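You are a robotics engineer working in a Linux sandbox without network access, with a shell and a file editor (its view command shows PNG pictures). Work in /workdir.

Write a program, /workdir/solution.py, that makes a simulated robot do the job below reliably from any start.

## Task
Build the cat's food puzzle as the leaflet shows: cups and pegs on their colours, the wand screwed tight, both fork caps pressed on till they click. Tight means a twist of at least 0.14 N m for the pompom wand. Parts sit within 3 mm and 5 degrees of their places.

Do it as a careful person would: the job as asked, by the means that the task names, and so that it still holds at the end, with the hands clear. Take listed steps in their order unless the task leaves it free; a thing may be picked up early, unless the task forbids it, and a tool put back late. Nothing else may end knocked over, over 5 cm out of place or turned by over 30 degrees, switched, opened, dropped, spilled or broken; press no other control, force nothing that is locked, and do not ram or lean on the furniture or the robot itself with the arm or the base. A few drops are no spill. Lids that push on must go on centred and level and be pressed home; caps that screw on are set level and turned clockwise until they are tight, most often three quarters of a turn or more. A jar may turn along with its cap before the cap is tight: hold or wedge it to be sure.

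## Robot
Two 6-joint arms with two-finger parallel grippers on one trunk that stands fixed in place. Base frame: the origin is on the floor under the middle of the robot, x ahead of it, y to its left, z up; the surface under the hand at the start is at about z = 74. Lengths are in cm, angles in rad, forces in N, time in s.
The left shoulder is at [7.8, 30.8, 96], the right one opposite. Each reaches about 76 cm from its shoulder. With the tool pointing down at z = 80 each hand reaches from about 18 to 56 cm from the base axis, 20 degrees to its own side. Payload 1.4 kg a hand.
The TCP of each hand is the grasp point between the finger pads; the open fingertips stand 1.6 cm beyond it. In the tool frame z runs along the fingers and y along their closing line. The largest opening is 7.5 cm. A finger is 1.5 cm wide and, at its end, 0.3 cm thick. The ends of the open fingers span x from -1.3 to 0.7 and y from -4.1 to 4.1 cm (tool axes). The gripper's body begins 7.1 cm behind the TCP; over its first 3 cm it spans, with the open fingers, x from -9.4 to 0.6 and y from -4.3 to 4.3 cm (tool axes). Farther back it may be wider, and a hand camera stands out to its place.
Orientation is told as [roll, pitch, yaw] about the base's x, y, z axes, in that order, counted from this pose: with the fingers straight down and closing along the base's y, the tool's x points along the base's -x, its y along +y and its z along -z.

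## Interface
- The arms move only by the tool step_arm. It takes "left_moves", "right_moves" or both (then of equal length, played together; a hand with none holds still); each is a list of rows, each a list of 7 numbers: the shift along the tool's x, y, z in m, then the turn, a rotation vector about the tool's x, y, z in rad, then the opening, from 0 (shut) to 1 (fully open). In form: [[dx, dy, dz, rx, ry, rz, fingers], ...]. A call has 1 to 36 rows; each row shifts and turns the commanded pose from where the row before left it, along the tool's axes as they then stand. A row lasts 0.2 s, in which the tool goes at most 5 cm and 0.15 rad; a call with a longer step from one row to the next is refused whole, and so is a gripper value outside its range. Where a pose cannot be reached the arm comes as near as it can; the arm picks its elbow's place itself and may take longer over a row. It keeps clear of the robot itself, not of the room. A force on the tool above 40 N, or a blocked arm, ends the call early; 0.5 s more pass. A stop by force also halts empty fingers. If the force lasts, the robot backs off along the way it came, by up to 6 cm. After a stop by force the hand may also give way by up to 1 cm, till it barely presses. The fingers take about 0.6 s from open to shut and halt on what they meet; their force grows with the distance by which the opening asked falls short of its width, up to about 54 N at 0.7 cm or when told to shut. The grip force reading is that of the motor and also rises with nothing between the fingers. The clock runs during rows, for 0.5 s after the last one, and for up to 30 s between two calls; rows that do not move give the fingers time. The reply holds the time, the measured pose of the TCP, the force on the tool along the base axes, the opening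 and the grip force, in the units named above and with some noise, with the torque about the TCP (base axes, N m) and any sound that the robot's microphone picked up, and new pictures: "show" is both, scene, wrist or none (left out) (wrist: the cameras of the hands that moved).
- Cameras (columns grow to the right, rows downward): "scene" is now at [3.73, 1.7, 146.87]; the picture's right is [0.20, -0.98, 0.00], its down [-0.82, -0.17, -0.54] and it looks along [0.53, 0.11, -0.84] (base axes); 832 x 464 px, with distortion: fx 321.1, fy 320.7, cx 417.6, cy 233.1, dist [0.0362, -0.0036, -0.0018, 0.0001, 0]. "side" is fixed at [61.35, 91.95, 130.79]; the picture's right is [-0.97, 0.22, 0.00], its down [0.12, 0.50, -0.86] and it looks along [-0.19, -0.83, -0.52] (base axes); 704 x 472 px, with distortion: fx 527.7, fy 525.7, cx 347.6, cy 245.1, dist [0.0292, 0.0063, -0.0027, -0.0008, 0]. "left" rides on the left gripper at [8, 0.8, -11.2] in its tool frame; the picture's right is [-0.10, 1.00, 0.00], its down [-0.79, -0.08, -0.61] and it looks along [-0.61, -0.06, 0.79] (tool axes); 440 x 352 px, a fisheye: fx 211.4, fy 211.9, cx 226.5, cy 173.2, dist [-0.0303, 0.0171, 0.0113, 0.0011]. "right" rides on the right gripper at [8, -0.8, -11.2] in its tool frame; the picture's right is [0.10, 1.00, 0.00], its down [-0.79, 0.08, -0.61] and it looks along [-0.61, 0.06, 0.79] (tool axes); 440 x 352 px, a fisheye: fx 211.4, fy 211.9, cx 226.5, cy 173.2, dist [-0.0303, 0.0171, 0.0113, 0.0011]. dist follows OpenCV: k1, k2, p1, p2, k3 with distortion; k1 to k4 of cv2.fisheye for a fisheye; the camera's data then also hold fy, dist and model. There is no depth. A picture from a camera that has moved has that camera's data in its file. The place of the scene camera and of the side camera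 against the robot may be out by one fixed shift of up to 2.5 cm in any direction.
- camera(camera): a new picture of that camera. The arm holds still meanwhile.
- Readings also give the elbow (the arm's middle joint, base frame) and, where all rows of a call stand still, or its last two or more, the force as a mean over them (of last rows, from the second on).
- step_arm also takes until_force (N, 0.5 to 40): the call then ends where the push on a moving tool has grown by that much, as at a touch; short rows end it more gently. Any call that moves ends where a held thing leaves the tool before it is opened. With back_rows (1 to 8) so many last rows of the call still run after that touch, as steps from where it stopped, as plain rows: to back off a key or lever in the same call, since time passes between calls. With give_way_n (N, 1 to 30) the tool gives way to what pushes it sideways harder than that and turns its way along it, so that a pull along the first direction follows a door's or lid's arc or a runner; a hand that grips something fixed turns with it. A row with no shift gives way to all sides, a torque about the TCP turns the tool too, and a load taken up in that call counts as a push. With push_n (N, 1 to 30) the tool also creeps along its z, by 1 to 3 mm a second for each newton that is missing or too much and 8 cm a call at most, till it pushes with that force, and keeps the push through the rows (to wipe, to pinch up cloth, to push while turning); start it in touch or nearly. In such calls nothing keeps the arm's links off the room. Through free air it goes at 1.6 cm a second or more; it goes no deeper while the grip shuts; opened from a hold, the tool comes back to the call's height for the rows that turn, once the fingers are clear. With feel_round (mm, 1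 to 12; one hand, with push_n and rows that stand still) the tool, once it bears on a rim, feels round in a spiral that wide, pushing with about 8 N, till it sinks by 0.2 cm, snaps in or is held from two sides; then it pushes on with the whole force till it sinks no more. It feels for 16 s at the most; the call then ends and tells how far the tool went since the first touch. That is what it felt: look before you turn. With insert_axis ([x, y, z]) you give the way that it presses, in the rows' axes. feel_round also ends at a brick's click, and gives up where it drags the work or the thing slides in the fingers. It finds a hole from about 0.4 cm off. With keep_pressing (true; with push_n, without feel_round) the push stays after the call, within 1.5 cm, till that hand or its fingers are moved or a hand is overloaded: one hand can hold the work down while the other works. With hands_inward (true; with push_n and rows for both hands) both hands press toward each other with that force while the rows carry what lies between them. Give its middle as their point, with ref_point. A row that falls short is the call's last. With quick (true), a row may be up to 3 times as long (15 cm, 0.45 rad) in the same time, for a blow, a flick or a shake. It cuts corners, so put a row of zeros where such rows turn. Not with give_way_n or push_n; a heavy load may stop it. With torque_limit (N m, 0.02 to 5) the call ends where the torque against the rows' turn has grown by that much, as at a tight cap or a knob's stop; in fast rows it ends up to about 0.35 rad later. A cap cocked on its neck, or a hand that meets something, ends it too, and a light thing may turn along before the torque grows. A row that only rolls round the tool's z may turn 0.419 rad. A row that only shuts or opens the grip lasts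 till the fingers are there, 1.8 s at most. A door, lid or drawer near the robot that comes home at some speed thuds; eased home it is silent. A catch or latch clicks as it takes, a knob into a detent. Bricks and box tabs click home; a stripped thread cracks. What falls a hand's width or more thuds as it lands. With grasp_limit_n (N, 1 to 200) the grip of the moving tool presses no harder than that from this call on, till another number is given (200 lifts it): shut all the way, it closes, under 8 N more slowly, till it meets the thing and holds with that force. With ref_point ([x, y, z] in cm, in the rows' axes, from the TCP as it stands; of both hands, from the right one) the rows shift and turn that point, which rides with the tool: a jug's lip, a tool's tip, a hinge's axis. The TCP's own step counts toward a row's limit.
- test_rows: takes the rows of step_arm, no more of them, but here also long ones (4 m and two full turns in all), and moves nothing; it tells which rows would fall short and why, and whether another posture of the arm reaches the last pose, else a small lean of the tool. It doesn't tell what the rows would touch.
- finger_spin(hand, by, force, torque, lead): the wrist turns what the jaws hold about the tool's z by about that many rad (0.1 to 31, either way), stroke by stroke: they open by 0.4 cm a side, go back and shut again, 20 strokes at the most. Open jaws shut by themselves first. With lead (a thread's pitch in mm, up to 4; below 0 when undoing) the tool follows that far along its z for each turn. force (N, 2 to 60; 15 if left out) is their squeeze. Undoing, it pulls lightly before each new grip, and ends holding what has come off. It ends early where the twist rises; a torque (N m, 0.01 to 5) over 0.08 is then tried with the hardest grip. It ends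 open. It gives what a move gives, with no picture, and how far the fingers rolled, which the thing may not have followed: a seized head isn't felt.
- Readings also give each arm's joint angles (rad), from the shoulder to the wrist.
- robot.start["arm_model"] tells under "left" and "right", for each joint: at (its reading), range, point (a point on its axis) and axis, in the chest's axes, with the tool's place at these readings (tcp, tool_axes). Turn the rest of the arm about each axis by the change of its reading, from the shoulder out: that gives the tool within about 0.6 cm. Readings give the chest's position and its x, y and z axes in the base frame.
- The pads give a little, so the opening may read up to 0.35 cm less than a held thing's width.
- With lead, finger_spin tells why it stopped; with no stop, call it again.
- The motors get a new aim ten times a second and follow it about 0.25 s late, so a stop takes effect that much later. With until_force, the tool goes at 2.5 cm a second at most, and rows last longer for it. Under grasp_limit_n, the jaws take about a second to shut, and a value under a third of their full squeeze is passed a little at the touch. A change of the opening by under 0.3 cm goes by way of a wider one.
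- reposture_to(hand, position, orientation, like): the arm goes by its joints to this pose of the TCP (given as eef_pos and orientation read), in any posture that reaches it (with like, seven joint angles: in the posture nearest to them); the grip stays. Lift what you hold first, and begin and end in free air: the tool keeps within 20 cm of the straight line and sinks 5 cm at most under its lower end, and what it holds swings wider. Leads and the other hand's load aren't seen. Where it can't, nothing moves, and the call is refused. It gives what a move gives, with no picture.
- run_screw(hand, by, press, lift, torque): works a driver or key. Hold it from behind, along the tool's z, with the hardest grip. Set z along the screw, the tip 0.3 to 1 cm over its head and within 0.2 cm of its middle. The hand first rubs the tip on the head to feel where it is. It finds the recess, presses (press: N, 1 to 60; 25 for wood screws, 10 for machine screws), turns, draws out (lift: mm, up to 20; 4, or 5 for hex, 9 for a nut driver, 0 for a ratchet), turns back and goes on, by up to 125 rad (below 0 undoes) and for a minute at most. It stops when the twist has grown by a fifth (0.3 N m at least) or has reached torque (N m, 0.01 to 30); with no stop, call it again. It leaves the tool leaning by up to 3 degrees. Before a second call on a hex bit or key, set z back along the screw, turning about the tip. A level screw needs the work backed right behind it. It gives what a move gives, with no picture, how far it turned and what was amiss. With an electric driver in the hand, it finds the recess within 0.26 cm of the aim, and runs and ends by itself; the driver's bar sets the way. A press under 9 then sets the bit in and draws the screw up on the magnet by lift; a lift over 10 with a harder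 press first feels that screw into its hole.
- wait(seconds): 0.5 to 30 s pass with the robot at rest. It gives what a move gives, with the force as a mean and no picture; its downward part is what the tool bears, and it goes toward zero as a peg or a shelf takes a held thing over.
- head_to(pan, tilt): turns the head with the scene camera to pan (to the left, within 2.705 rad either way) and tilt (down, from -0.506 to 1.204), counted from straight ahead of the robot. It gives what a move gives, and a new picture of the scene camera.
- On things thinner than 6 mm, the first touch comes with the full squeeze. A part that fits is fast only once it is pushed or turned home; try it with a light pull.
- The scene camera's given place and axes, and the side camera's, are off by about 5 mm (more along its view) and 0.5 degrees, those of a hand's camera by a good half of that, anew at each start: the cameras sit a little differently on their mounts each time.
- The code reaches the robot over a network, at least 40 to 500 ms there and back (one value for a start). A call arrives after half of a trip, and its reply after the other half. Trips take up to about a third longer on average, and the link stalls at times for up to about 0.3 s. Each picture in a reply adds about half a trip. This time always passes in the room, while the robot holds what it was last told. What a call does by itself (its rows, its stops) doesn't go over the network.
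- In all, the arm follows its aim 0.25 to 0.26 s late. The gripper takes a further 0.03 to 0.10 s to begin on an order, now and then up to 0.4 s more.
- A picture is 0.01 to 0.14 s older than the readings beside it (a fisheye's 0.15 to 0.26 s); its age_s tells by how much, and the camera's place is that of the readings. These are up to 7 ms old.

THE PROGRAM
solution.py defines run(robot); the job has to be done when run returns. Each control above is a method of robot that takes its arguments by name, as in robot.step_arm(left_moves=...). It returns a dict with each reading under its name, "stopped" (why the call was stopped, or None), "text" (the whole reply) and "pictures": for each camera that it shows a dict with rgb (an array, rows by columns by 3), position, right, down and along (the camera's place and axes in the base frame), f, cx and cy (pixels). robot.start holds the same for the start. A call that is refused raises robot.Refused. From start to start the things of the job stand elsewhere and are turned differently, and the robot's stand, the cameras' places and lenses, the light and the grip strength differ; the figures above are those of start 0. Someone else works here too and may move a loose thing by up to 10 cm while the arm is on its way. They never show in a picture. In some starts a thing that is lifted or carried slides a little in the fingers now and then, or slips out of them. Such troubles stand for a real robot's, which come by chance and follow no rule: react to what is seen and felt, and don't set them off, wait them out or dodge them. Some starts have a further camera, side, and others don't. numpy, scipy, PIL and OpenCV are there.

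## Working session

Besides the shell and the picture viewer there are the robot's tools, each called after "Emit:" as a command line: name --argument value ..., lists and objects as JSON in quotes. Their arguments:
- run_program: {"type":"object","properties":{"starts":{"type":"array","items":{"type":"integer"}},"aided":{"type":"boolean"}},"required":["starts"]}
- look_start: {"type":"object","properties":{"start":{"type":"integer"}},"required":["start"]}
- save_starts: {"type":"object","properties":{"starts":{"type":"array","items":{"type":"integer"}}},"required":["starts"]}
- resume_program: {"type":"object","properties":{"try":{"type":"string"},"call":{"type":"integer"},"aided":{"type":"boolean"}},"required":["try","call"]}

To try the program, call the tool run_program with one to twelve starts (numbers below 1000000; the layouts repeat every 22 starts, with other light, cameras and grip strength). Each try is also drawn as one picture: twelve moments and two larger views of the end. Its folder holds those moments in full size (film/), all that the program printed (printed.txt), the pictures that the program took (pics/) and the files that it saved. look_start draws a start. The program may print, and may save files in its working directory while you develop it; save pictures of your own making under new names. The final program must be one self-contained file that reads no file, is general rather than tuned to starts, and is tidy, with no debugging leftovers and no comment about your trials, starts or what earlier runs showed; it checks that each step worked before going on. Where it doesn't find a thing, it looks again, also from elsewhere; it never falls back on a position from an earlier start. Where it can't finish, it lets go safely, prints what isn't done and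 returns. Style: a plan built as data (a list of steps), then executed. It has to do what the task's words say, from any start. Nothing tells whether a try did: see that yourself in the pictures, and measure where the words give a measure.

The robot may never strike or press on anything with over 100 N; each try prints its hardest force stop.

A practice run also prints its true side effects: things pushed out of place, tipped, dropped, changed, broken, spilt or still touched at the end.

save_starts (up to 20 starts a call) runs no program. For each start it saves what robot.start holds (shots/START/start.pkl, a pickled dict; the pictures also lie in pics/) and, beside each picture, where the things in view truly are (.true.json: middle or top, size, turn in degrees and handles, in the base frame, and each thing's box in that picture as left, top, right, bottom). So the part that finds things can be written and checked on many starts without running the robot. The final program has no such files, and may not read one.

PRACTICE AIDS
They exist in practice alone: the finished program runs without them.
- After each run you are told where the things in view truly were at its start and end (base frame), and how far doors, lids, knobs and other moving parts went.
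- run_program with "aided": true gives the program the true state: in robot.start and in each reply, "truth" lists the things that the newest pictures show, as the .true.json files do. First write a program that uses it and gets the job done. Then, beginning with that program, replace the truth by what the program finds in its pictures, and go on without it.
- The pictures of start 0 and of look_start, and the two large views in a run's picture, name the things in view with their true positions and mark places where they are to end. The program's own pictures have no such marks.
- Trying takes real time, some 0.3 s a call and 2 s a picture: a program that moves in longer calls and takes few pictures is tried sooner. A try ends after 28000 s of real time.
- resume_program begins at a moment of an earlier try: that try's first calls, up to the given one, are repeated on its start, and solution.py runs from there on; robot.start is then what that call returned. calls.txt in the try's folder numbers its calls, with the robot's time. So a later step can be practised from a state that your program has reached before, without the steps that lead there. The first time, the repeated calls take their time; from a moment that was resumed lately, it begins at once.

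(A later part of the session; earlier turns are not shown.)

View /workdir/v/s160.png

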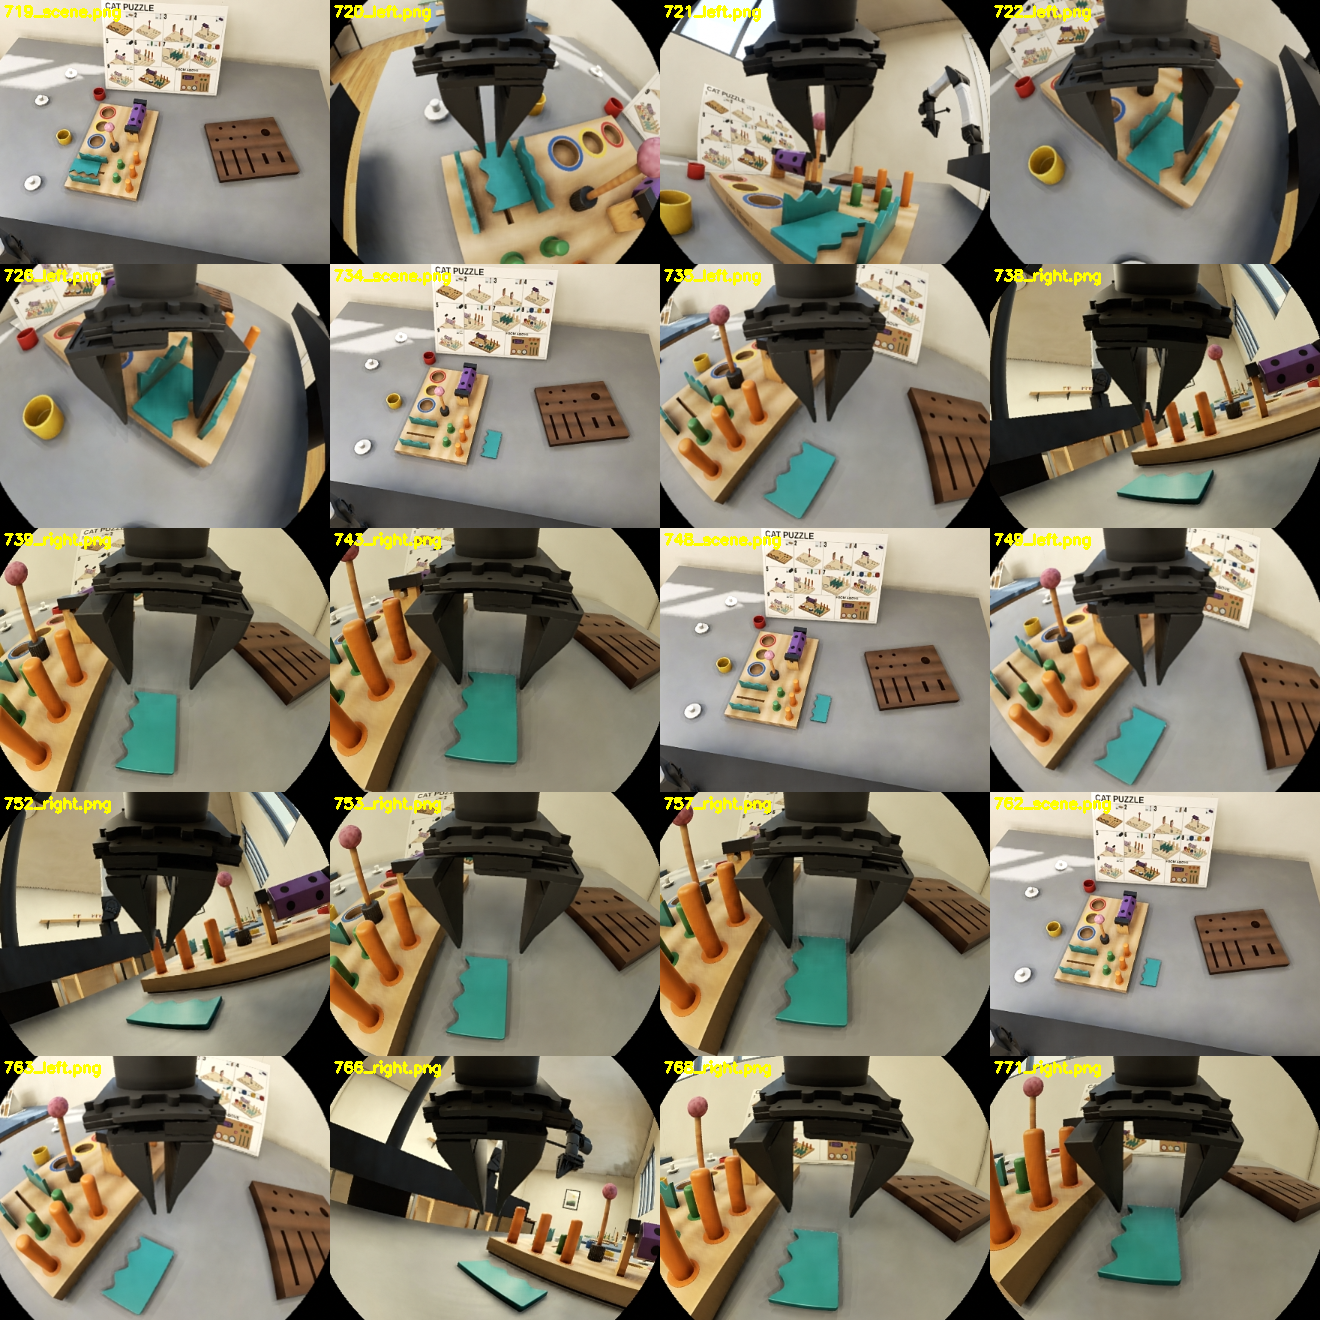

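```bash
cd /workdir && for f in $(grep -a -l "next_carry teal fence.* w4.0" runs/0[234]*/say.txt); do echo $f; grep -a -A14 "next_carry teal fence.* w4.0" $f | grep -a -E "next_carry|mv lag|picked|!!!!" | cut -c1-150 | head -9; done 2>/dev/null | tail -50; echo ---; grep -a -B3 "did not shut" runs/0[34]*/say.txt | grep -a -E "mv lag|did not shut" | sed 's/lag.*Tq//' | cut -c1-150 | tail -30; sed -n '/^def route(/,/^def /p' src/f_plan.py | cut -c1-170
```

```text
---
runs/031_start58/say.txt- 507 1200s    mv  [-0.34, -0.11, -0.01] w 4.1 58.0 
runs/031_start58/say.txt: 509 1202s   recover !!!! Trouble: the fingers did not shut on the short peg
runs/031_start58/say.txt: 509 1202s    print trouble: the fingers did not shut on the short peg
runs/041_start110/say.txt- 335  877s    mv  [0.02, 0.0, 0.0] w 0.0 41.5 
runs/041_start110/say.txt: 337  880s   recover !!!! Trouble: the fingers did not shut on the short peg
runs/041_start110/say.txt: 337  880s    print trouble: the fingers did not shut on the short peg
def route(world, part, goal, shunned=(), carries=(1, 2, 3)):
    """The cheapest way to bring a part to its seat in so many carries: its cost and its legs."""
    grasps, things = grasps_of(part), world.obstacles(without=[part])
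    seats, choices = [Seat(part.T), goal], []
    penalty = np.array([[g.cost + 2 * shunned.count((side, g)) for g in grasps] for side in SIDE]).ravel()
    best = (np.inf, [])
    for count in carries:
        if best[0] < 3.0 * count - 1:
            break
        if count > 1 and len(seats) == 2:
            seats += resting_places(world, part)
        choices += [[Choice(world, side, part.kind, seat, grasps, things) for side in SIDE] for seat in seats[len(choices):]]
        table = np.array([np.concatenate([c.bounds() for c in pair]) for pair in choices])
        stay = np.array([np.inf, np.inf] + [seat.cost for seat in seats[2:]])
        while True:
            first, last = (table + table[0] + penalty).min(1) + stay, (table + table[1] + penalty).min(1) + stay
            if count == 1:
                stops = []
            elif count == 2:
                stops = [np.argmin(first + last - np.where(np.isinf(stay), 0, stay))]
            else:
                a, b = np.argsort(first)[:30], np.argsort(last)[:30]
                middle = (table[a, None] + table[b] + penalty).min(2)
                i, j = np.unravel_index((first[a, None] + last[b] + middle).argmin(), middle.shape)
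                stops = [a[i], b[j]]
            path, total, legs, before = [0, *stops, 1], stay[stops].sum(), [], table.copy()
            for start, end in zip(path, path[1:]):
                costs = before[start] + before[end] + penalty
                total += costs.min()
                hand, g = divmod(costs.argmin(), len(grasps))
                for node in (end, start):
                    variant = choices[node][hand].variant(g)
                    table[node, costs.argmin()] = choices[node][hand].bounds()[g]
                legs.append(Leg(list(SIDE)[hand], grasps[g], inv(seats[start].T) @ variant, seats[end]))
            if total >= best[0]:
                break
            if np.array_equal(table, before):
                best = (total, legs)
                break
    return best


@functools.cache
def filling(kind):
```

```bash
cd /workdir && md5sum solution.py && grep -n "def rescues_for" -A45 src/f_plan.py && grep -n "def shut_on" -A32 src/*.py && grep -n "shut_on(" src/*.py
```

```text
0aa4e8be5bc5c59d277cd54340c7e12d  solution.py
129:def rescues_for(kind):
130-    """The further grasps for a part that has fallen."""
131-    def sideways(z, width, below, cost=0.5):
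132-        """For a part that lies: the fingertips end so far below its middle."""
133-        outs = [(s * t, s * (TIP * math.sin(t * DEG) + 0.6 * abs(math.cos(t * DEG)) - below))
134-                for t in (45, 52, 60, 75, 90, 105, 120, 135) for s in (-1, 1)]
135-        return [g for t, out in outs for g in fan(0, (-out, 0, z), width, 1.4, cost, (t,), 0)]
136-
137-    def tipped(grasps, turn):
138-        M = turned(np.eye(4), np.array(turn) * DEG, SHAPES[kind].middle)
139-        return [Grasp(M @ g.G, g.width, g.play, g.cost + 0.3, M[:3, :3] @ g.across) for g in grasps]
140-
141-    if kind == "wand":
142-        return sideways(4.5, 0.82, 1.0) + sideways(7.5, 0.82, 1.0, 1.0)
143-    if kind == "fork":
144-        return sideways(2.0, 3.6, 0.3) + sideways(4.7, 3.6, 0.3) + tipped(sideways(2.0, 1.0, 1.3) + sideways(4.5, 1.0, 1.3), (0, 0, 90))
145-    if kind == "fence":
146-        edgewise = [g for z in (-0.6, 2.2, 5.0) for g in sideways(z, 4.0, 0.15)]
147-        return tipped(edgewise, (90, 0, 0)) + tipped(grasps_for(kind), (0, 180, 0))
148-    if kind == "cup":
149-        return sideways(2.2, 4.1, 0.9) + sideways(0.8, 4.1, 0.9) + tipped(grasps_for(kind), (0, 180, 0))
150-    if kind == "lid":
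151-        return fan(0, (0, 0, 0.87), 4.5, 1.4, 0.5, range(60, 301, 15), 0.7)
152-    if kind == "cap":
153-        flat = fan(0, (0, 0, 1.7), 4.2, 1.2) + fan(90, (0, 0, 1.4), 1.6, 1.4, 0.3)
154-        return [g for turn in (90, 180, 270) for g in tipped(flat, (0, turn, 0))] + tipped(sideways(0.75, 1.6, 0.0), (0, 0, 90))
155-    if kind == "drum":
156-        return []
157-    height = SHAPES[kind].corners[:, 2].max()
158-    return sideways(height - 1.2, 1.6, 0.6) + sideways(1.8, 1.6, 0.6) + tipped(fan(0, (0, 0, height - 1.9), 1.6, 1.4), (0, 180, 0))
159-
160-
161-KINDS = [kind for kind in SHAPES if kind not in ("board", "holder", "leaflet")]
162-GRASPS = {kind: grasps_for(kind) for kind in KINDS}
163-RESCUES = {kind: rescues_for(kind) for kind in KINDS}
164-
165-
166-def way_out(tool):
167-    """The steepest direction in which open fingers can leave a part without brushing it."""
168-    return unit(UP - tool[:3, 1] * tool[2, 1])
169-
170-
171-@dataclass(eq=False)
172-class Seat:
173-    """A place for a part: its pose on the carrier (none: in the room) and how far it sinks on its way in.
174-
src/i_skills.py:50:def shut_on(arm, part, grasp, turn, askew=0.13):
src/i_skills.py-51-    """Shuts the fingers on a part; returns whether they hold it as they should. They may stay wider than the part by askew."""
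src/i_skills.py-52-    arm.move(opening=0, still=1, grasp_limit_n=SQUEEZE.get(part.kind, FULL_SQUEEZE))
src/i_skills.py-53-    if not max(0.3, grasp.width - grasp.slack) < arm.width < grasp.width + askew:
src/i_skills.py-54-        arm.move(opening=grasp.width + grasp.play, still=2)
src/i_skills.py-55-        return False
src/i_skills.py-56-    tool = arm.where()
src/i_skills.py-57-    arm.held, arm.watched, arm.across = part, False, turn[:3, :3] @ grasp.across
src/i_skills.py-58-    arm.grip = inv(tool) @ gripped(tool, part.T, arm.across)
src/i_skills.py-59-    arm.show_load()
src/i_skills.py-60-    return True
src/i_skills.py-61-
src/i_skills.py-62-
src/i_skills.py-63-def pick(cell, part, leg):
src/i_skills.py-64-    world, arm, grasp = cell.world, cell.arms[leg.side], leg.grasp
src/i_skills.py-65-    G = leg.turn @ grasp.G
src/i_skills.py-66-    cell.shunned.append((arm.side, grasp))
src/i_skills.py-67-    back = headroom(part, part.T @ G) * way_out(part.T @ G)
src/i_skills.py-68-    above = shifted(part.T @ G, back)
src/i_skills.py-69-    above = arm.way_up(above, above[2, 3] + part.middle[2] + 8 - apply(above, LENS)[2])[-1]
src/i_skills.py-70-    arm.travel(above, opening=grasp.width + grasp.play, look=True)
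src/i_skills.py-71-    views = [arm.look(part.carrier, search=True)]
src/i_skills.py-72-    spot(world, views[0], part)
src/i_skills.py-73-    level = reach_in(arm, part.T @ G, back)
src/i_skills.py-74-    views.append(arm.look())
src/i_skills.py-75-    loose = 1.0 if part.carrier is None else 0.25
src/i_skills.py-76-    fit(views, part, world.things(), level_freedom(0.25, 0.002 if part.kind in ROUND and upright(part.T) else 0.03, 0.12) * loose)
src/i_skills.py-77-    part.put(part.T, part.carrier)
src/i_skills.py-78-    arm.settle(no_lower(part.T @ G, level), 0.2)
src/i_skills.py-79-    if not shut_on(arm, part, grasp, leg.turn):
src/i_skills.py-80-        arm.move(shifted(arm.target(), back), pace=1.0)
src/i_skills.py-81-        world.lose(part, part.T)
src/i_skills.py-82-        raise Trouble(f"the fingers did not shut on the {part.kind}")
src/i_skills.py:50:def shut_on(arm, part, grasp, turn, askew=0.13):
src/i_skills.py:79:    if not shut_on(arm, part, grasp, leg.turn):
src/i_skills.py:120:    if not shut_on(taker, part, grasp, meeting.turn, 0.7):
```

```bash
cd /workdir && sed -n 1,128p src/f_plan.py && sed -n 82,135p src/i_skills.py && grep -n '"fence"' src/*.py
```

```text
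# ----------------------------------------------------------------------------- grasps and routes

TIP, OPEN, LET_GO, WATCHING = 1.6, 7.5, 0.9, 1.0
LENS, LENS_TILT = np.array([8.0, 0.0, -11.1]), 0.66
SLENDER = ("wand", "fork", "fence", "short peg", "tall peg")


@functools.cache
def hand_balls(side, width):
    """The hand as balls (x, y, z, radius) in the tool's frame."""
    balls = []
    for z in np.arange(TIP - 0.1, -5.3, -0.5):
        thick = np.interp(-z, (-1.6, 0.5, 2.5, 4.4, 5.3), (0.3, 0.6, 1.3, 2.1, 2.9))
        back = np.interp(-z, (-1.6, 0.5, 2.5, 4.4, 5.3), (-0.6, -2.2, -3.8, -6.2, -7.4))
        r = min(0.3, thick / 4)
        balls += [(x, s * (width / 2 + y), z, r) for x in np.linspace(back + r, 0.65 - r, round(1.8 - 1.3 * back))
                  for y in (r, thick - r) for s in (-1, 1)]
    for z, half in ((-5.8, max(4.3, width / 2 + 3)), (-6.7, max(4.3, width / 2 + 3)), (-7.8, 4.3), (-9.4, 4.3)):
        balls += [(x, y, z, 0.5) for x in np.linspace(-8.9, 0.15, 11) for y in np.linspace(0.5 - half, half - 0.5, 10)
                  if z > -6 or abs(y) > half - 0.6 or abs(x + 4.4) > 4.4]
    balls += [(-4.4, 0, z, 3.5) for z in (-11, -13.5, -16, -19)] + [(x, 0, -19.5, 4.0) for x in (-7.5, -10)]
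    balls += [(x, 0.1 * x * SIDE[side], -12.5, 1.1) for x in (0, 1.7, 3.4, 5.1, 6.5)]
    camera = pose(ry(-LENS_TILT), (8.8, 0.8 * SIDE[side], -12.2))
    balls += [(*apply(camera, corner), 0.75) for corner in itertools.product((-0.7, 0.7), repeat=3)]
    return np.array(balls, float)


def placed(balls, T):
    return np.c_[apply(T, balls[:, :3]), balls[:, 3]]


def least_gaps(balls, poses, things, floor=TABLE):
    """For each of many poses, the least gap that some balls have there."""
    if not len(poses):
        return np.zeros(0)
    middles = balls[:, :3] @ poses[:, :3, :3].transpose(0, 2, 1) + poses[:, None, :3, 3]
    return gaps(np.c_[middles.reshape(-1, 3), np.tile(balls[:, 3], len(poses))], things, floor=floor).reshape(len(poses), -1).min(1)


def arm_balls(side, T):
    _, elbow, wrist = forward(side, joints(side, T)[0])
    return np.array([(*(wrist + (elbow - wrist) * t), 4.5) for t in np.linspace(0, 1, 7)])


def gaps(balls, things, most=2.5, floor=TABLE):
    """Each ball's least gap to the things or the floor."""
    least = np.minimum(most, balls[:, 2] - balls[:, 3] - floor)
    low, high = (balls[:, :3] - balls[:, 3:]).min(0), (balls[:, :3] + balls[:, 3:]).max(0)
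    for thing in things:
        middle, within = thing.middle, thing.shape.radius + thing.berth + most
        if norm(middle - np.clip(middle, low, high)) < within:
            near = np.flatnonzero(np.linalg.norm(balls[:, :3] - middle, axis=1) - balls[:, 3] < within)
            if len(near):
                gap = thing.shape.distance(apply(inv(thing.T), balls[near, :3])) - balls[near, 3] - thing.berth
                least[near] = np.minimum(least[near], gap)
    return least


def clearance(balls, things, most=2.5, floor=TABLE):
    return gaps(balls, things, most, floor).min()


def in_sight(points):
    """Whether points, given in the tool's frame, show well in the hand's camera, beside the fingers when these are nearly shut."""
    rays = unit(points - LENS)
    across, down, ahead = (rays @ ry(-LENS_TILT))[:, [1, 0, 2]].T
    return (abs(across) < 0.9 * ahead) & (abs(down) < 0.65 * ahead) & ((down > 0.2 * ahead) | (abs(across) > 0.42 * ahead - 0.5 * down))


@functools.cache
def watching_poses():
    """Poses of the tool from which its camera has the origin in sight, from all round."""
    poses = []
    for slope, far, aside, tilt, roll in np.random.default_rng(0).uniform((0.3, 14, -1.1, -0.2, -0.6), (1.25, 40, 1.1, 1.5, 0.6), (2200, 5)):
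        R = tool_axes(aside, tilt) @ rz(roll)
        T = pose(R, -far * ry(slope)[:, 0] - R @ LENS)
        if in_sight(inv(T)[None, :3, 3])[0]:
            poses.append(T)
    return np.array([at(0, 0, 0, bearing * DEG) @ T for bearing in range(0, 360, 20) for T in poses])


@dataclass(eq=False)
class Grasp:
    """The tool's pose in a part's frame, the width that it holds, how much wider it opens, and what speaks against it.

    across is the part's direction that the shutting fingers bring into line with theirs. They may end narrower than the width by slack."""
    G: np.ndarray
    width: float
    play: float
    cost: float = 0.0
    across: np.ndarray = None
    slack: float = 0.85


def fan(yaw, point, width, play, cost=0.0, tilts=(-30, -15, 0, 10, 20, 30, 37, 44, 50, 55, 60), back=0.5, spin=0, skew=0):
    """Grasps round one closing line. The point lies between the pads, by back nearer to their ends than the TCP."""
    across = rx(np.clip(spin, -30, 30) * DEG) @ tool_axes(yaw * DEG)[:, 1]
    return [Grasp(pose(rx(spin * DEG) @ tool_axes((yaw + skew) * DEG, t * DEG), point) @ at(0, 0, -back), width, play, cost, across)
            for t in tilts]


def grasps_for(kind):
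    """The grasps for a part that stands upright."""
    def at_tips(point, width, play, back):
        return fan(0, point, width, play, 1.2 + 8 * (back - 1.1), (44, 50, 54, 57, 60, 63, 66), back)

    if kind == "wand":
        return fan(0, (0, 0, 11.5), 2.7, 1.8, tilts=(0, 10, 20, 30, 37, 44, 50, 55, 60), back=0.1)
    if kind == "fork":
        return fan(90, (0, 0, 4.7), 1.0, 1.6, 1.3) + fan(0, (0, 0, 5.4), 3.6, 1.4) + fan(0, (0, 0, 6.6), 3.6, 1.2, 0.6)
    if kind == "fence":
        return [g for y in (0, -2.2, 2.2) for g in fan(90, (0, y, 2.9), 0.6, 1.4, 0.3 * abs(y))]
    if kind == "cup":
        return fan(0, (0, 0, 2.7), 4.1, 1.2) + at_tips((0, 0, 2.6), 4.1, 1.2, 1.1)
    if kind == "lid":
        return fan(0, (0, 0, 2.5), 1.6, 1.5) + at_tips((0, 0, 2.7), 1.6, 1.5, 1.1)
    if kind == "cap":
        askew = [g for skew in (-25, 0, 25) for g in fan(90, (0, -1.1, 1.1), 1.6, 2.4, 2.0, (44, 50, 54), 1.0, skew=skew)]
        return fan(0, (0, 0, 1.7), 4.2, 1.2) + fan(90, (0, 0, 1.4), 1.6, 1.4, 0.3) + askew
    if kind == "drum":
        tilts = (-15, 0, 15, 30, 40, 48, 55)
        level = [g for x in (0, -2.6) for g in fan(0, (x, 0, 0), 4.9, 1.6, 0.3 * abs(x), tilts)]
        return level + [g for x in (0, -2.6) for spin in (-37, -30, 30, 37)
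                        for g in fan(0, (x, 0, 0), 4.5, 1.2, 0.3 * abs(x) + 0.1 * abs(spin) - 2.5, tilts, 1.3, spin)]
    z = 3.3 if kind == "short peg" else 5.2
    return fan(0, (0, 0, z), 1.6, 1.4, back=0.2) + [g for back in (1.1, 1.35) for g in at_tips((0, 0, z + 0.6), 1.6, 1.6, back)]


        raise Trouble(f"the fingers did not shut on the {part.kind}")
    if not on_stud(world, part.kind, arm.load()) and arm.rise(3.2, pace=0.7):
        raise Trouble(f"the {part.kind} did not come free")
    cell.shunned.pop()


def rake(cell, part, leg):
    """Draws a part nearer under the light pressure of the shut fingers."""
    world, arm = cell.world, cell.arms[leg.side]
    cell.shunned.append((arm.side, leg.grasp))
    arm.travel(raised(part.T @ leg.grasp.G, 4), opening=0, look=True)
    spot(world, arm.look(search=True), part)
    tool = part.T @ leg.grasp.G
    arm.settle(raised(tool, 2.5), 0.2)
    arm.settle(raised(tool, 0.8), 0.2)
    way = [shifted(tool, t * raking(tool)) for t in np.linspace(0, 1, 5)]
    arm.move(*[arm.aim_to_push(T, -2.5 * UP, apply(T, (0, 0, TIP))) for T in way], pace=0.5)
    arm.ease()
    world.lose(part, shifted(part.T, raking(tool)))
    arm.rise(7)


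def hand_over(world, giver, seats):
    """Passes the held part to the other hand, which can bring it to one of the seats. Returns that seat."""
    part, taker = giver.held, giver.partner
    meeting = best_meeting(world, part, giver.side, [(0.0, Grasp(inv(giver.grip), giver.width, LET_GO))], seats)[2]
    if meeting is None:
        raise Trouble(f"the {part.kind} can't be handed over")
    G, grasp, giver.planned = meeting.turn @ meeting.grasp.G, meeting.grasp, giver.grip
    giver.travel(meeting.T @ inv(giver.grip))
    taker.travel(meeting.T @ G @ at(0, 0, -6), opening=grasp.width + grasp.play + 0.6, look=True)
    giver.watched = True
    giver.look_at_load(giver.both_views(None))
    giver.watched = False
    giver.check_grip(12 * DEG)
    reach_in(taker, part.T @ G @ at(0, 0, -3), -2 * (part.T @ G)[:3, 2])
    fit([taker.look()], part, world.things(), np.diag([0.01] * 3 + [0.15] * 3))
    reach_in(taker, part.T @ G, -3 * (part.T @ G)[:3, 2])
    if not shut_on(taker, part, grasp, meeting.turn, 0.7):
        taker.move(taker.target() @ at(0, 0, -6), pace=1.0)
        raise Trouble(f"the other hand did not get hold of the {part.kind}")
    giver.held = None
    giver.move(opening=giver.width + 1.3, still=2)
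    giver.move(giver.target() @ at(0, 0, -5), pace=1.0)
    giver.park()
    return meeting.seat


def hover(arm, seat, turn, lead=None):
    """Brings the held part to where it enters its seat, by sight: straight above it, or at the pose lead in the seat's frame.

    The grip is first measured higher up, clear of the seat's edges."""
    def entry():
        return seat.entry(turn) if lead is None else seat.T @ lead @ turn
src/b_shapes.py:152:    "fence": [at(u, -5, 0.4) for u in (-9.5, -5.5, -1.5)],
src/b_shapes.py:191:    "fence": Shape([box(0.3, 4.2, (0, 3.7))]
src/e_find.py:186:                                  if p.carrier is base and p.kind in ("fence", "fork", "drum", "cup")]
src/f_plan.py:5:SLENDER = ("wand", "fork", "fence", "short peg", "tall peg")
src/f_plan.py:111:    if kind == "fence":
src/f_plan.py:145:    if kind == "fence":
src/f_plan.py:190:PLUGS = ("fork", "fence", "cap", "cup", "lid", "short peg", "tall peg")
src/f_plan.py:303:    if part.kind in ("fork", "fence"):
src/f_plan.py:568:        extra = np.minimum(fetch - fetch.min(), 4.0 if kind in ("fence", "wand") else 1.0)
src/h_cell.py:3:KIT = ([("wand", "fork")] + [("fork", "fork")] * 2 + [("fence", "teal")] * 3 + [("tall peg", "orange")] * 3 + [("drum", "purple")]
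src/j_main.py:38:    Step("fences", press_in, [Place("fence", at(*p, SUNK), 1.2) for p in FENCE_SLOTS]),
```

```bash
cd /workdir && ls -d */047* 2>/dev/null; ls; d=$(find . -maxdepth 3 -type d -path '*047*' -name '*160*' | head -1); echo $d; ls $d; cat $d/printed.txt | head -50; wc -l $d/calls.txt; tail -60 $d/calls.txt | cut -c1-220
```

```text
runs/047_start158
runs/047_start159
runs/047_start160
runs/047_start161
runs/047_start162
runs/047_start163
runs/047_start164
runs/047_start165
runs/047_start166
runs/047_start167
runs/047_start168
runs/047_start169
dev
lf
lg
mk.sh
pics
runs
shots
sk
solution.py
src
src_v0
start0
truth.py
v
./runs/047_start160
calls.txt
film
film.png
pics
printed.txt
solution.py
trouble: the fence slipped out of the fingers
trouble: the fingers did not shut on the fence
trouble: the fence slipped out of the fingers
trouble: the fingers did not shut on the fence
trouble: the fingers did not shut on the fence
trouble: the fingers did not shut on the fence
trouble: the fingers did not shut on the fence
trouble: the fingers did not shut on the fence
trouble: the fingers did not shut on the fence
trouble: not every part is in its place
trouble: the fingers did not shut on the fence
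trouble: the fingers did not shut on the fence
trouble: the fingers did not shut on the fence
trouble: the fingers did not shut on the fence
trouble: the fingers did not shut on the fence
trouble: the fingers did not shut on the fence
trouble: the fingers did not shut on the fence
trouble: the fingers did not shut on the fence
trouble: not every part is in its place
not done: fences
1099 ./runs/047_start160/calls.txt
1040 2584.4 s step_arm
1041 2585.9 s step_arm
1042 2592.4 s step_arm
1043 2593.6 s head_to
1044 2600.6 s step_arm
1045 2606.9 s step_arm
1046 2614.8 s step_arm
1047 2617.9 s step_arm
1048 2622.2 s test_rows
1049 2630.0 s step_arm
1050 2631.4 s step_arm
1051 2632.6 s step_arm
1052 2633.5 s step_arm
1053 2637.1 s step_arm
1054 2637.9 s step_arm
1055 2639.0 s step_arm
1056 2640.2 s step_arm
1057 2641.7 s step_arm
1058 2642.9 s step_arm
1059 2644.2 s step_arm
1060 2650.1 s step_arm
1061 2651.2 s head_to
1062 2658.3 s step_arm
1063 2664.6 s step_arm
1064 2672.6 s step_arm
1065 2675.6 s step_arm
1066 2680.7 s test_rows
1067 2688.5 s step_arm
1068 2690.0 s step_arm
1069 2691.1 s step_arm
1070 2694.8 s step_arm
1071 2695.6 s step_arm
1072 2696.7 s step_arm
1073 2697.7 s step_arm
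1074 2699.2 s step_arm
1075 2700.7 s step_arm
1076 2701.9 s step_arm
1077 2707.9 s step_arm
1078 2709.1 s head_to
1079 2716.1 s step_arm
1080 2722.5 s step_arm
1081 2730.4 s step_arm
1082 2733.4 s step_arm
1083 2745.8 s step_arm
1084 2748.5 s step_arm
1085 2753.4 s step_arm
1086 2761.9 s step_arm
1087 2764.1 s step_arm
1088 2767.7 s step_arm
1089 2776.3 s step_arm
1090 2781.2 s step_arm
1091 2787.0 s step_arm
1092 2794.0 s step_arm
1093 2797.7 s step_arm
1094 2798.3 s test_rows
1095 2802.3 s step_arm
1096 2803.0 s test_rows
1097 2810.6 s step_arm
1098 2816.5 s step_arm
1099 2817.6 s head_to
```

```bash
cd /workdir && sed -n 185,200p src/b_shapes.py && grep -n "def gripped" -A16 src/*.py && grep -n "\.width" src/*.py | cut -c1-190; grep -n head_to runs/047_start160/calls.txt | tr '\n' ';'
```

```text
    "fork": Shape([box(0.5, 1.8, (0, 5.55))]
                  + [slab([(s * 1.8, 5), (s * 1.8, 7.4), (s * 0.67, 7.4), (s * 0.48, 7), (s * 0.48, 5)], 0.5) for s in (-1, 1)]),
    "drum": Shape([lathe([(2.45, -4.3), (2.45, 4.3)], n=6, T=LEVEL_AXIS), lathe([(0.4, -6.25), (0.4, 6.25)], "steel", 16, LEVEL_AXIS)]),
    "cap": Shape([box(0.78, 2.08, (0, 1.5))]),
    "short peg": peg_shape(4.5),
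    "tall peg": peg_shape(6.7),
    "fence": Shape([box(0.3, 4.2, (0, 3.7))]
                   + [slab([(max(y - 1.4, -4.2), 3.7), (min(y + 1.4, 4.2), 3.7), (y, 4.4)], 0.3) for y in (-4.2, -1.4, 1.4, 4.2)]),
    "cup": Shape([lathe([(1.82, 0), (2.02, 0.2), (2.05, 2.92), (1.98, 3.0)], n=48)], [(disc(0, 0, 1.78), "hollow", "black")]),
    "lid": Shape([lathe([(1.56, 0), (1.76, 0.3), (1.76, 0.7)]), lathe([(2.24, 0.7), (2.24, 1.04)], n=48),
                  lathe([(0.7, 1.04), (0.7, 2.2)], n=24), lathe([(0.7, 2.16), (0.9, 2.67), (0.7, 2.91)], n=24)]),
}
FINGERS = {s: finger_shape(s) for s in (-1, 1)}
KNUCKLES = {s: Shape([box((-9.4, 0.7), (0, 3 * s), (-7.1, -4.3), spacing=9)]) for s in (-1, 1)}
PALM = Shape([box((-9.4, 0.7), 4.5, (-9.5, -7), spacing=9), box((-7.3, -1.5), 2.9, (-20, -9), spacing=9)])
WRIST = Shape([box((0, 10.5), 2.2, (-14.2, -10.4), spacing=9), box((-14, 0), 4, (-24, -15.5), spacing=9)])
src/g_arm.py:24:def gripped(tool, T, across):
src/g_arm.py-25-    """The pose that a part takes as the fingers shut on it: its direction across comes into their line, its middle between them."""
src/g_arm.py-26-    tcp, closing, d = tool[:3, 3], tool[:3, 1], T[:3, :3] @ across
src/g_arm.py-27-    pivot = tcp - d * ((tcp - T[:3, 3]) @ d)
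src/g_arm.py-28-    return shifted(turned(T, aligning(d, closing), pivot), closing * ((tcp - pivot) @ closing))
src/g_arm.py-29-
src/g_arm.py-30-
src/g_arm.py-31-class Arm:
src/g_arm.py-32-    """One arm with its gripper and camera. Its methods take and give true poses; aim and told are in the robot's own terms.
src/g_arm.py-33-
src/g_arm.py-34-    held is the part in the fingers, grip its pose in the tool's frame, planned the grip that its way was chosen for and across its direction
src/g_arm.py-35-    from pad to pad; watched tells that the other hand's camera is on it. The arm is adrift while its aim is known only roughly."""
src/g_arm.py-36-
src/g_arm.py-37-    def __init__(self, robot, world, side):
src/g_arm.py-38-        self.robot, self.world, self.side = robot, world, side
src/g_arm.py-39-        self.heard, self.bias, self.trail, self.adrift, self.partner = "", np.zeros(6), np.zeros(6), False, None
src/g_arm.py-40-        self.note(robot.start)
src/f_plan.py:139:        return [Grasp(M @ g.G, g.width, g.play, g.cost + 0.3, M[:3, :3] @ g.across) for g in grasps]
src/f_plan.py:260:            hand = placed(hand_balls(self.side, round(grasp.width + min(grasp.play, self.play), 1)), tool)
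src/f_plan.py:261:            shut = placed(hand_balls(self.side, round(grasp.width, 1)), tool)
src/f_plan.py:341:        giver = np.r_[placed(hand_balls(side, round(hold.width + 1.5, 1)), givers[i]), arm_balls(side, givers[i])]
src/f_plan.py:360:        width = grasp.width + grasp.play + 0.6
src/f_plan.py:361:        giver = whole_hand(hold.G, hold.width, 0.0)
src/f_plan.py:362:        leaving = [t for back in (0, 2.5) for t in whole_hand(hold.G @ at(0, 0, -back), hold.width + 1.2, 0.0)]
src/f_plan.py:365:            gap = clearance(placed(hand_balls(other, round(grasp.width, 1)), tool), leaving, 1.2, -np.inf)
src/f_plan.py:516:    return fee + best[0] + 2 * sum(not grasp.width for _, grasp in shunned), best[1]
src/g_arm.py:41:        self.aim, self.opening = self.told, self.width
src/g_arm.py:50:        self.width = reply[self.side + "_grip_width"]
src/g_arm.py:114:        if self.held is not None and self.opening == 0 and self.width < 0.25:
src/g_arm.py:165:        return whole_arm(self.side, self.where(), self.width)
src/g_arm.py:183:        self.bias, view.hands, findings = np.zeros(6), gripper(self.tool(), self.width) + self.partner.body(), []
src/g_arm.py:194:        self.bias, view.hands = between(self.tool(), view.tool), gripper(view.tool, self.width) + self.partner.body()
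src/g_arm.py:209:        side_view.T, side_view.hands = base.T @ local, gripper(side_view.tool, self.partner.width) + self.body()
src/g_arm.py:215:        view.hands = gripper(tool, self.width, vague=False)
src/g_arm.py:245:        balls = [placed(hand_balls(self.side, round(max(self.opening, self.width + spread), 1)), T), arm_balls(self.side, T)]
src/g_arm.py:373:        body, self.watched = whole_arm(self.side, poses[0] @ inv(self.grip), self.width), False
src/g_arm.py:374:        later = [t for T in tools for t in whole_arm(self.side, T, self.width + LET_GO)]
src/i_skills.py:53:    if not max(0.3, grasp.width - grasp.slack) < arm.width < grasp.width + askew:
src/i_skills.py:54:        arm.move(opening=grasp.width + grasp.play, still=2)
src/i_skills.py:70:    arm.travel(above, opening=grasp.width + grasp.play, look=True)
src/i_skills.py:107:    meeting = best_meeting(world, part, giver.side, [(0.0, Grasp(inv(giver.grip), giver.width, LET_GO))], seats)[2]
src/i_skills.py:112:    taker.travel(meeting.T @ G @ at(0, 0, -6), opening=grasp.width + grasp.play + 0.6, look=True)
src/i_skills.py:124:    giver.move(opening=giver.width + 1.3, still=2)
src/i_skills.py:152:    arm.move(opening=arm.width + LET_GO + 0.1, still=2)
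src/i_skills.py:197:    arm.move(opening=arm.width + 2, still=3)
src/i_skills.py:362:        if arm.width < 2.0:
src/i_skills.py:379:        if k >= 1 and arm.width > 2.0 and (min(twists[-2:]) > TIGHT or twists[-1] > 1.5 * TIGHT):
src/i_skills.py:497:        if norm(left) < 0.5 or pull > 30 or not 1.3 < arm.width < 2.8:
src/j_main.py:76:    part, grasp, options = arm.held, Grasp(inv(arm.grip), arm.width, LET_GO), [(np.inf, None)]
src/j_main.py:133:    if not leg.grasp.width:
3:3 3.1 s head_to;17:17 65.4 s head_to;535:535 1173.5 s head_to;663:663 1464.9 s head_to;678:678 1517.1 s head_to;692:692 1571.5 s head_to;706:706 1625.4 s head_to;720:720 1680.5 s head_to;737:737 1739.9 s head_to;755:755 1797.6 s head_to;773:773 1857.1 s head_to;949:949 2259.3 s head_to;965:965 2312.7 s head_to;978:978 2362.8 s head_to;992:992 2417.2 s head_to;1008:1008 2475.0 s head_to;1024:1024 2533.4 s head_to;1043:1043 2593.6 s head_to;1061:1061 2651.2 s head_to;1078:1078 2709.1 s head_to;1099:1099 2817.6 s head_to;
```

```bash
cd /workdir && sed -n 1,200p src/j_main.py; grep -n "def way_aside" -A32 src/*.py | cut -d- -f3- ; grep -n "def carry" -A40 src/*.py | cut -d- -f3-
```

```text
# ----------------------------------------------------------------------------- the plan


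@dataclass(eq=False)
class Place:
    """Where a part belongs on the board, how deep it goes in there, and the ways it may come in."""
    kind: str
    local: np.ndarray
    depth: float
    ways: tuple = ((),)
    colour: str = None

    def seats(self, board):
        return [Seat(self.local, board, self.depth, via=way) for way in self.ways]

    def takes(self, part):
        return part.kind == self.kind and self.colour in (None, part.colour)


@dataclass
class Step:
    """One step of the leaflet, with the skill that fastens its parts, the steps that it builds on and what is seen to afterwards."""
    name: str
    fasten: object
    places: list
    needs: tuple = ()
    finish: object = None


PLAN = [
    Step("wand", screw_on, [Place("wand", at(*STUD, BOARD_TOP), 0.7, [WAND_WAY])]),
    Step("forks", press_in, [Place("fork", at(*p, SUNK), 1.2) for p in FORK_SLOTS[::-1]]),
    Step("drum", press_in, [Place("drum", at(*np.mean(FORK_SLOTS, 0), SUNK + 5.95), 1.9)], ("forks",)),
    Step("caps", clip_on, [Place("cap", at(*p, SUNK + 7.4 - CAP_SINKS), CAP_SINKS, [hook.poses(CAP_SINKS) for hook in cap_hooks(outward)])
                           for p, outward in zip(FORK_SLOTS, (-1, 1))], ("drum",), centre_drum),
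    Step("pegs", press_in, [Place(kind, at(*p, SUNK), 1.2)
                            for kind, colour in (("short peg", "green"), ("tall peg", "orange")) for p in PEG_HOLES[colour]]),
    Step("fences", press_in, [Place("fence", at(*p, SUNK), 1.2) for p in FENCE_SLOTS]),
    Step("cups", press_in, [Place("cup", at(*p, SUNK), 1.2, colour=colour) for colour, p in CUP_WELLS.items()]),
    Step("lids", press_in, [Place("lid", at(*p, SUNK + 2.3), 0.7) for p in CUP_WELLS.values()], ("cups",), centre_drum),
]


def open_places(world, step):
    return [place for place in step.places if all(part.fitted is not place for part in world.parts)]


def cramp(world, place, others=()):
    """How hard it is to bring a part into a place, once some others are filled."""
    grasps, things = GRASPS[place.kind], [t for t in world.obstacles() if t.carrier is not None or t not in world.parts]
    things += [Thing(p.kind, SHAPES[p.kind], "wood", world.board.T @ p.local) for p in others if p is not place]
    return min(Choice(world, side, place.kind, seat, grasps, things).best([g.cost for g in grasps])[0]
               for side in SIDE for seat in place.seats(world.board))


def next_carry(cell, places):
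    """Chooses a place, a part for it and the first leg of its way there. Places that others would hem in come first."""
    world, options = cell.world, [(np.inf, None, None, None)]
    planners = ((3.0, functools.partial(route, carries=(1,))), (6.5, route), (11.0, route_by_hand_over),
                (11.0, raking_route), (16.0, makeshift_route))
    for place in sorted((p for p in places if np.isfinite(cramp(world, p))), key=lambda p: -max(2.0, cramp(world, p, places))):
        pairs = [(part, seat) for part in world.parts if place.takes(part) and not part.fitted and part.T is not None
                 for seat in place.seats(world.board) if is_free(world, seat, part)]
        for enough, planner in planners:
            for part, seat in pairs:
                cost, legs = planner(world, part, seat, cell.shunned)
                if legs:
                    options.append((cost, place, part, legs[0]))
            if min(cost for cost, *_ in options) < enough:
                return min(options, key=lambda entry: entry[0])[1:]
    return min(options, key=lambda entry: entry[0])[1:]


def destination(world, arm, seats):
    """The best of the seats for the part as it sits in the fingers, and the part's turn in it; nothing if none will do."""
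    part, grasp, options = arm.held, Grasp(inv(arm.grip), arm.width, LET_GO), [(np.inf, None)]
    for seat in seats:
        choice = Choice(world, arm.side, part.kind, seat, [grasp], world.obstacles(without=[part]))
        cost, _, s = choice.best()
        options.append((cost + seat.cost, (seat, inv(seat.T) @ choice.variants[s])))
    return min(options, key=lambda entry: entry[0])[1]


def put_down(world, arm, seats):
    """Brings the held part to the best of the seats. In a place of the plan, it is fastened."""
    part, arm.planned, (seat, turn) = arm.held, arm.grip, destination(world, arm, seats)
    place, skill = next(((place, step.fasten) for step in PLAN for place in step.places
                         if place.takes(part) and np.array_equal(place.local, seat.local)), (None, press_in if seat.depth else set_down))
    skill(arm, seat, turn)
    part.fitted = place
    let_go(world, arm, seat, turn)


def recover(cell, trouble, wanted=()):
    """Draws the hands back and takes stock."""
    print("trouble:", trouble)
    for part in cell.world.parts:
        if part.T is not None and part.carrier is None:
            part.put(raised(part.T, max(0.0, TABLE - apply(part.T, part.shape.corners)[:, 2].min())))
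    if not isinstance(trouble, Changed):
        try:
            for arm in cell.arms.values():
                if clearance(arm.balls(arm.tool()), arm.obstacles()) < 1.0:
                    arm.rise(4)
            if cell.loaded_arm():
                cell.untangle(cell.loaded_arm())
            else:
                cell.review(wanted)
        except Trouble as more:
            print("trouble:", more)


def empty_hands(cell, wanted):
    """Puts down whatever a hand still holds, at last just anyhow."""
    for attempt in range(6):
        world, arm = cell.world, cell.loaded_arm()
        if arm is None:
            break
        try:
            seats = [seat for seat in resting_places(world, arm.held) if attempt < 2 or not seat.depth]
            if attempt < 4 and destination(world, arm, seats):
                put_down(world, arm, seats)
            else:
                shed(world, arm)
            cell.review(wanted)
        except Trouble as trouble:
            recover(cell, trouble, wanted)


def carry(cell, part, leg, place=None):
    """Picks a part up and takes it one leg on its way, perhaps to a place, minding how it slides in the fingers."""
    world, arm, handed = cell.world, cell.arms[leg.side], leg.handed
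    if not leg.grasp.width:
        rake(cell, part, leg)
        return cell.review([part.kind])
    pick(cell, part, leg)
    if leg.seat is None:
        shed(world, arm)
        return cell.review([part.kind])
    seats = place.seats(world.board) if place and leg.seat.local is place.local else [leg.seat]
    for _ in range(5):
        with contextlib.suppress(Changed):
            if not handed and not destination(world, arm, seats):
                spares = resting_places(world, part)
                handed = not destination(world, arm, spares)
                seats = spares
            if handed:
                seats, arm, handed = [hand_over(world, arm, seats)], arm.partner, False
            else:
                return put_down(world, arm, seats)


def bring_board_near(cell, stuck=()):
    """Draws the board to where the arms can reach its open places, and away from stuck parts. Loose parts in its way are set aside first."""
    world = cell.world
    jobs = [(place.kind, place.seats(world.board)) for step in PLAN for place in open_places(world, step) if place.kind != "lid"]
    for _ in range(4):
        drag = best_drag(world, jobs, [part for part in stuck if part.T is not None], cell.shunned)
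        if drag is None:
            break
        try:
            for part in in_the_way(world, drag[2]):
                if leg := way_aside(world, part, cell.shunned):
                    carry(cell, part, leg)
            if not cell.loaded_arm() and not in_the_way(world, drag[2]):
                drag_board(cell, *drag)
        except Trouble as trouble:
            recover(cell, trouble, KINDS)
        empty_hands(cell, KINDS)


def carry_out(cell, step):
    """Brings the step's parts to their places, one carry after the other."""
    world, mishaps, wanted = cell.world, 0, {place.kind for place in step.places}
    if any(cramp(world, place) > 5.5 for place in open_places(world, step)):
        bring_board_near(cell)
    for _ in range(4 + 5 * len(step.places)):
        empty_hands(cell, wanted)
        places = open_places(world, step)
        if not places or mishaps > 7 or cell.loaded_arm() or cell.is_late():
            break
        place, part, leg = next_carry(cell, places)
        try:
            if leg is None:
                mishaps += 2
                bring_board_near(cell, [part for part in world.parts if part.carrier is None and any(place.takes(part) for place in places)])
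                raise Trouble(f"no way to get at a part for the {step.name}")
            carry(cell, part, leg, place)
            if part.fitted:
                mishaps, cell.shunned = 0, []
        except Trouble as trouble:
            mishaps += 1
            if leg and cell.loaded_arm():
                cell.shunned.append((leg.side, leg.grasp))
            recover(cell, trouble, wanted)
    empty_hands(cell, wanted)
    try:
        if step.finish and not cell.loaded_arm():
            step.finish(cell)
    except Trouble as trouble:
src/f_plan.py:547:def way_aside(world, part, shunned):
    """The leg that takes a loose part to a resting place well away from the board; nothing if there is no easy one."""
    board, options = world.board, [(7.0, None)]
    for seat in resting_places(world, part):
        apart = board.shape.distance(apply(inv(board.T), [seat.T[:3, 3]]))[0]
        if seat.carrier is world.holder or apart > 9 and abs((seat.T - board.T)[1, 3]) > 22:
            cost, legs = route(world, part, seat, shunned, (1,))
            options += [(cost + seat.cost / 2, leg) for leg in legs]
    return min(options, key=lambda entry: entry[0])[1]


def best_drag(world, jobs, stuck, shunned):
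    """How to drag the board so that the jobs, each a part's kind with its alternative seats, get easier, and stuck parts get more room.

    Returns the hand, the tool's pose in the board's frame and the board's way, or nothing if it had best stay. Loose parts may be in that way."""
    board, things, rows = world.board, [world.board, TRUNK] + [part for part in world.parts if part.fitted], []
    for kind, seats in jobs:
        grasps, sources = GRASPS[kind], [Seat(p.T) for p in world.parts if p.kind == kind and p.T is not None and not p.fitted]
        fetch = np.full((len(SIDE), len(grasps)), 99.0)
        for source in sources:
            fetch = np.minimum(fetch, [Choice(world, side, kind, source, grasps, [TRUNK]).bounds() for side in SIDE])
        extra = np.minimum(fetch - fetch.min(), 4.0 if kind in ("fence", "wand") else 1.0)
        rows.append([(Choice(world, side, kind, seat, grasps, things), e + [g.cost for g in grasps])
                     for side, e in zip(SIDE, extra) for seat in seats])
        things = things + [Thing(kind, SHAPES[kind], "wood", seats[0].T)]

    def burdens(T):
        move = T @ inv(board.T)
        reaching = [min(15, *(choice.best(extra, choice.strains(move, 9.0))[0] for choice, extra in row)) for row in rows]
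        apart = [max(0.0, board.shape.distance(apply(inv(T) @ part.T, part.shape.corners)).min()) for part in stuck]
        return np.r_[np.array(reaching) ** 1.3, 40 * np.exp(-np.array(apart) / 2.0)]

    def hold(pinch, way):
src/j_main.py:130:def carry(cell, part, leg, place=None):
    """Picks a part up and takes it one leg on its way, perhaps to a place, minding how it slides in the fingers."""
    world, arm, handed = cell.world, cell.arms[leg.side], leg.handed
    if not leg.grasp.width:
        rake(cell, part, leg)
        return cell.review([part.kind])
    pick(cell, part, leg)
    if leg.seat is None:
        shed(world, arm)
        return cell.review([part.kind])
    seats = place.seats(world.board) if place and leg.seat.local is place.local else [leg.seat]
    for _ in range(5):
        with contextlib.suppress(Changed):
            if not handed and not destination(world, arm, seats):
                spares = resting_places(world, part)
                handed = not destination(world, arm, spares)
                seats = spares
            if handed:
                seats, arm, handed = [hand_over(world, arm, seats)], arm.partner, False
            else:
                return put_down(world, arm, seats)


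def bring_board_near(cell, stuck=()):
    """Draws the board to where the arms can reach its open places, and away from stuck parts. Loose parts in its way are set aside first."""
    world = cell.world
    jobs = [(place.kind, place.seats(world.board)) for step in PLAN for place in open_places(world, step) if place.kind != "lid"]
    for _ in range(4):
        drag = best_drag(world, jobs, [part for part in stuck if part.T is not None], cell.shunned)
        if drag is None:
            break
        try:
            for part in in_the_way(world, drag[2]):
                if leg := way_aside(world, part, cell.shunned):
                    carry(cell, part, leg)
            if not cell.loaded_arm() and not in_the_way(world, drag[2]):
                drag_board(cell, *drag)
        except Trouble as trouble:
            recover(cell, trouble, KINDS)
        empty_hands(cell, KINDS)


src/j_main.py:172:def carry_out(cell, step):
    """Brings the step's parts to their places, one carry after the other."""
    world, mishaps, wanted = cell.world, 0, {place.kind for place in step.places}
    if any(cramp(world, place) > 5.5 for place in open_places(world, step)):
        bring_board_near(cell)
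    for _ in range(4 + 5 * len(step.places)):
        empty_hands(cell, wanted)
        places = open_places(world, step)
        if not places or mishaps > 7 or cell.loaded_arm() or cell.is_late():
            break
        place, part, leg = next_carry(cell, places)
        try:
            if leg is None:
                mishaps += 2
                bring_board_near(cell, [part for part in world.parts if part.carrier is None and any(place.takes(part) for place in places)])
                raise Trouble(f"no way to get at a part for the {step.name}")
            carry(cell, part, leg, place)
            if part.fitted:
                mishaps, cell.shunned = 0, []
        except Trouble as trouble:
            mishaps += 1
            if leg and cell.loaded_arm():
                cell.shunned.append((leg.side, leg.grasp))
            recover(cell, trouble, wanted)
    empty_hands(cell, wanted)
    try:
        if step.finish and not cell.loaded_arm():
            step.finish(cell)
    except Trouble as trouble:
        recover(cell, trouble)


def build(cell):
    """Takes the steps in their order, looks the work over, and makes good what is amiss."""
    for _ in range(2):
        for step in PLAN:
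            if not any(open_places(cell.world, other) for other in PLAN if other.name in step.needs):
                carry_out(cell, step)
        with contextlib.suppress(Trouble):
            cell.inspect()
        if all(part.fitted for part in cell.world.parts) or cell.is_late():
```

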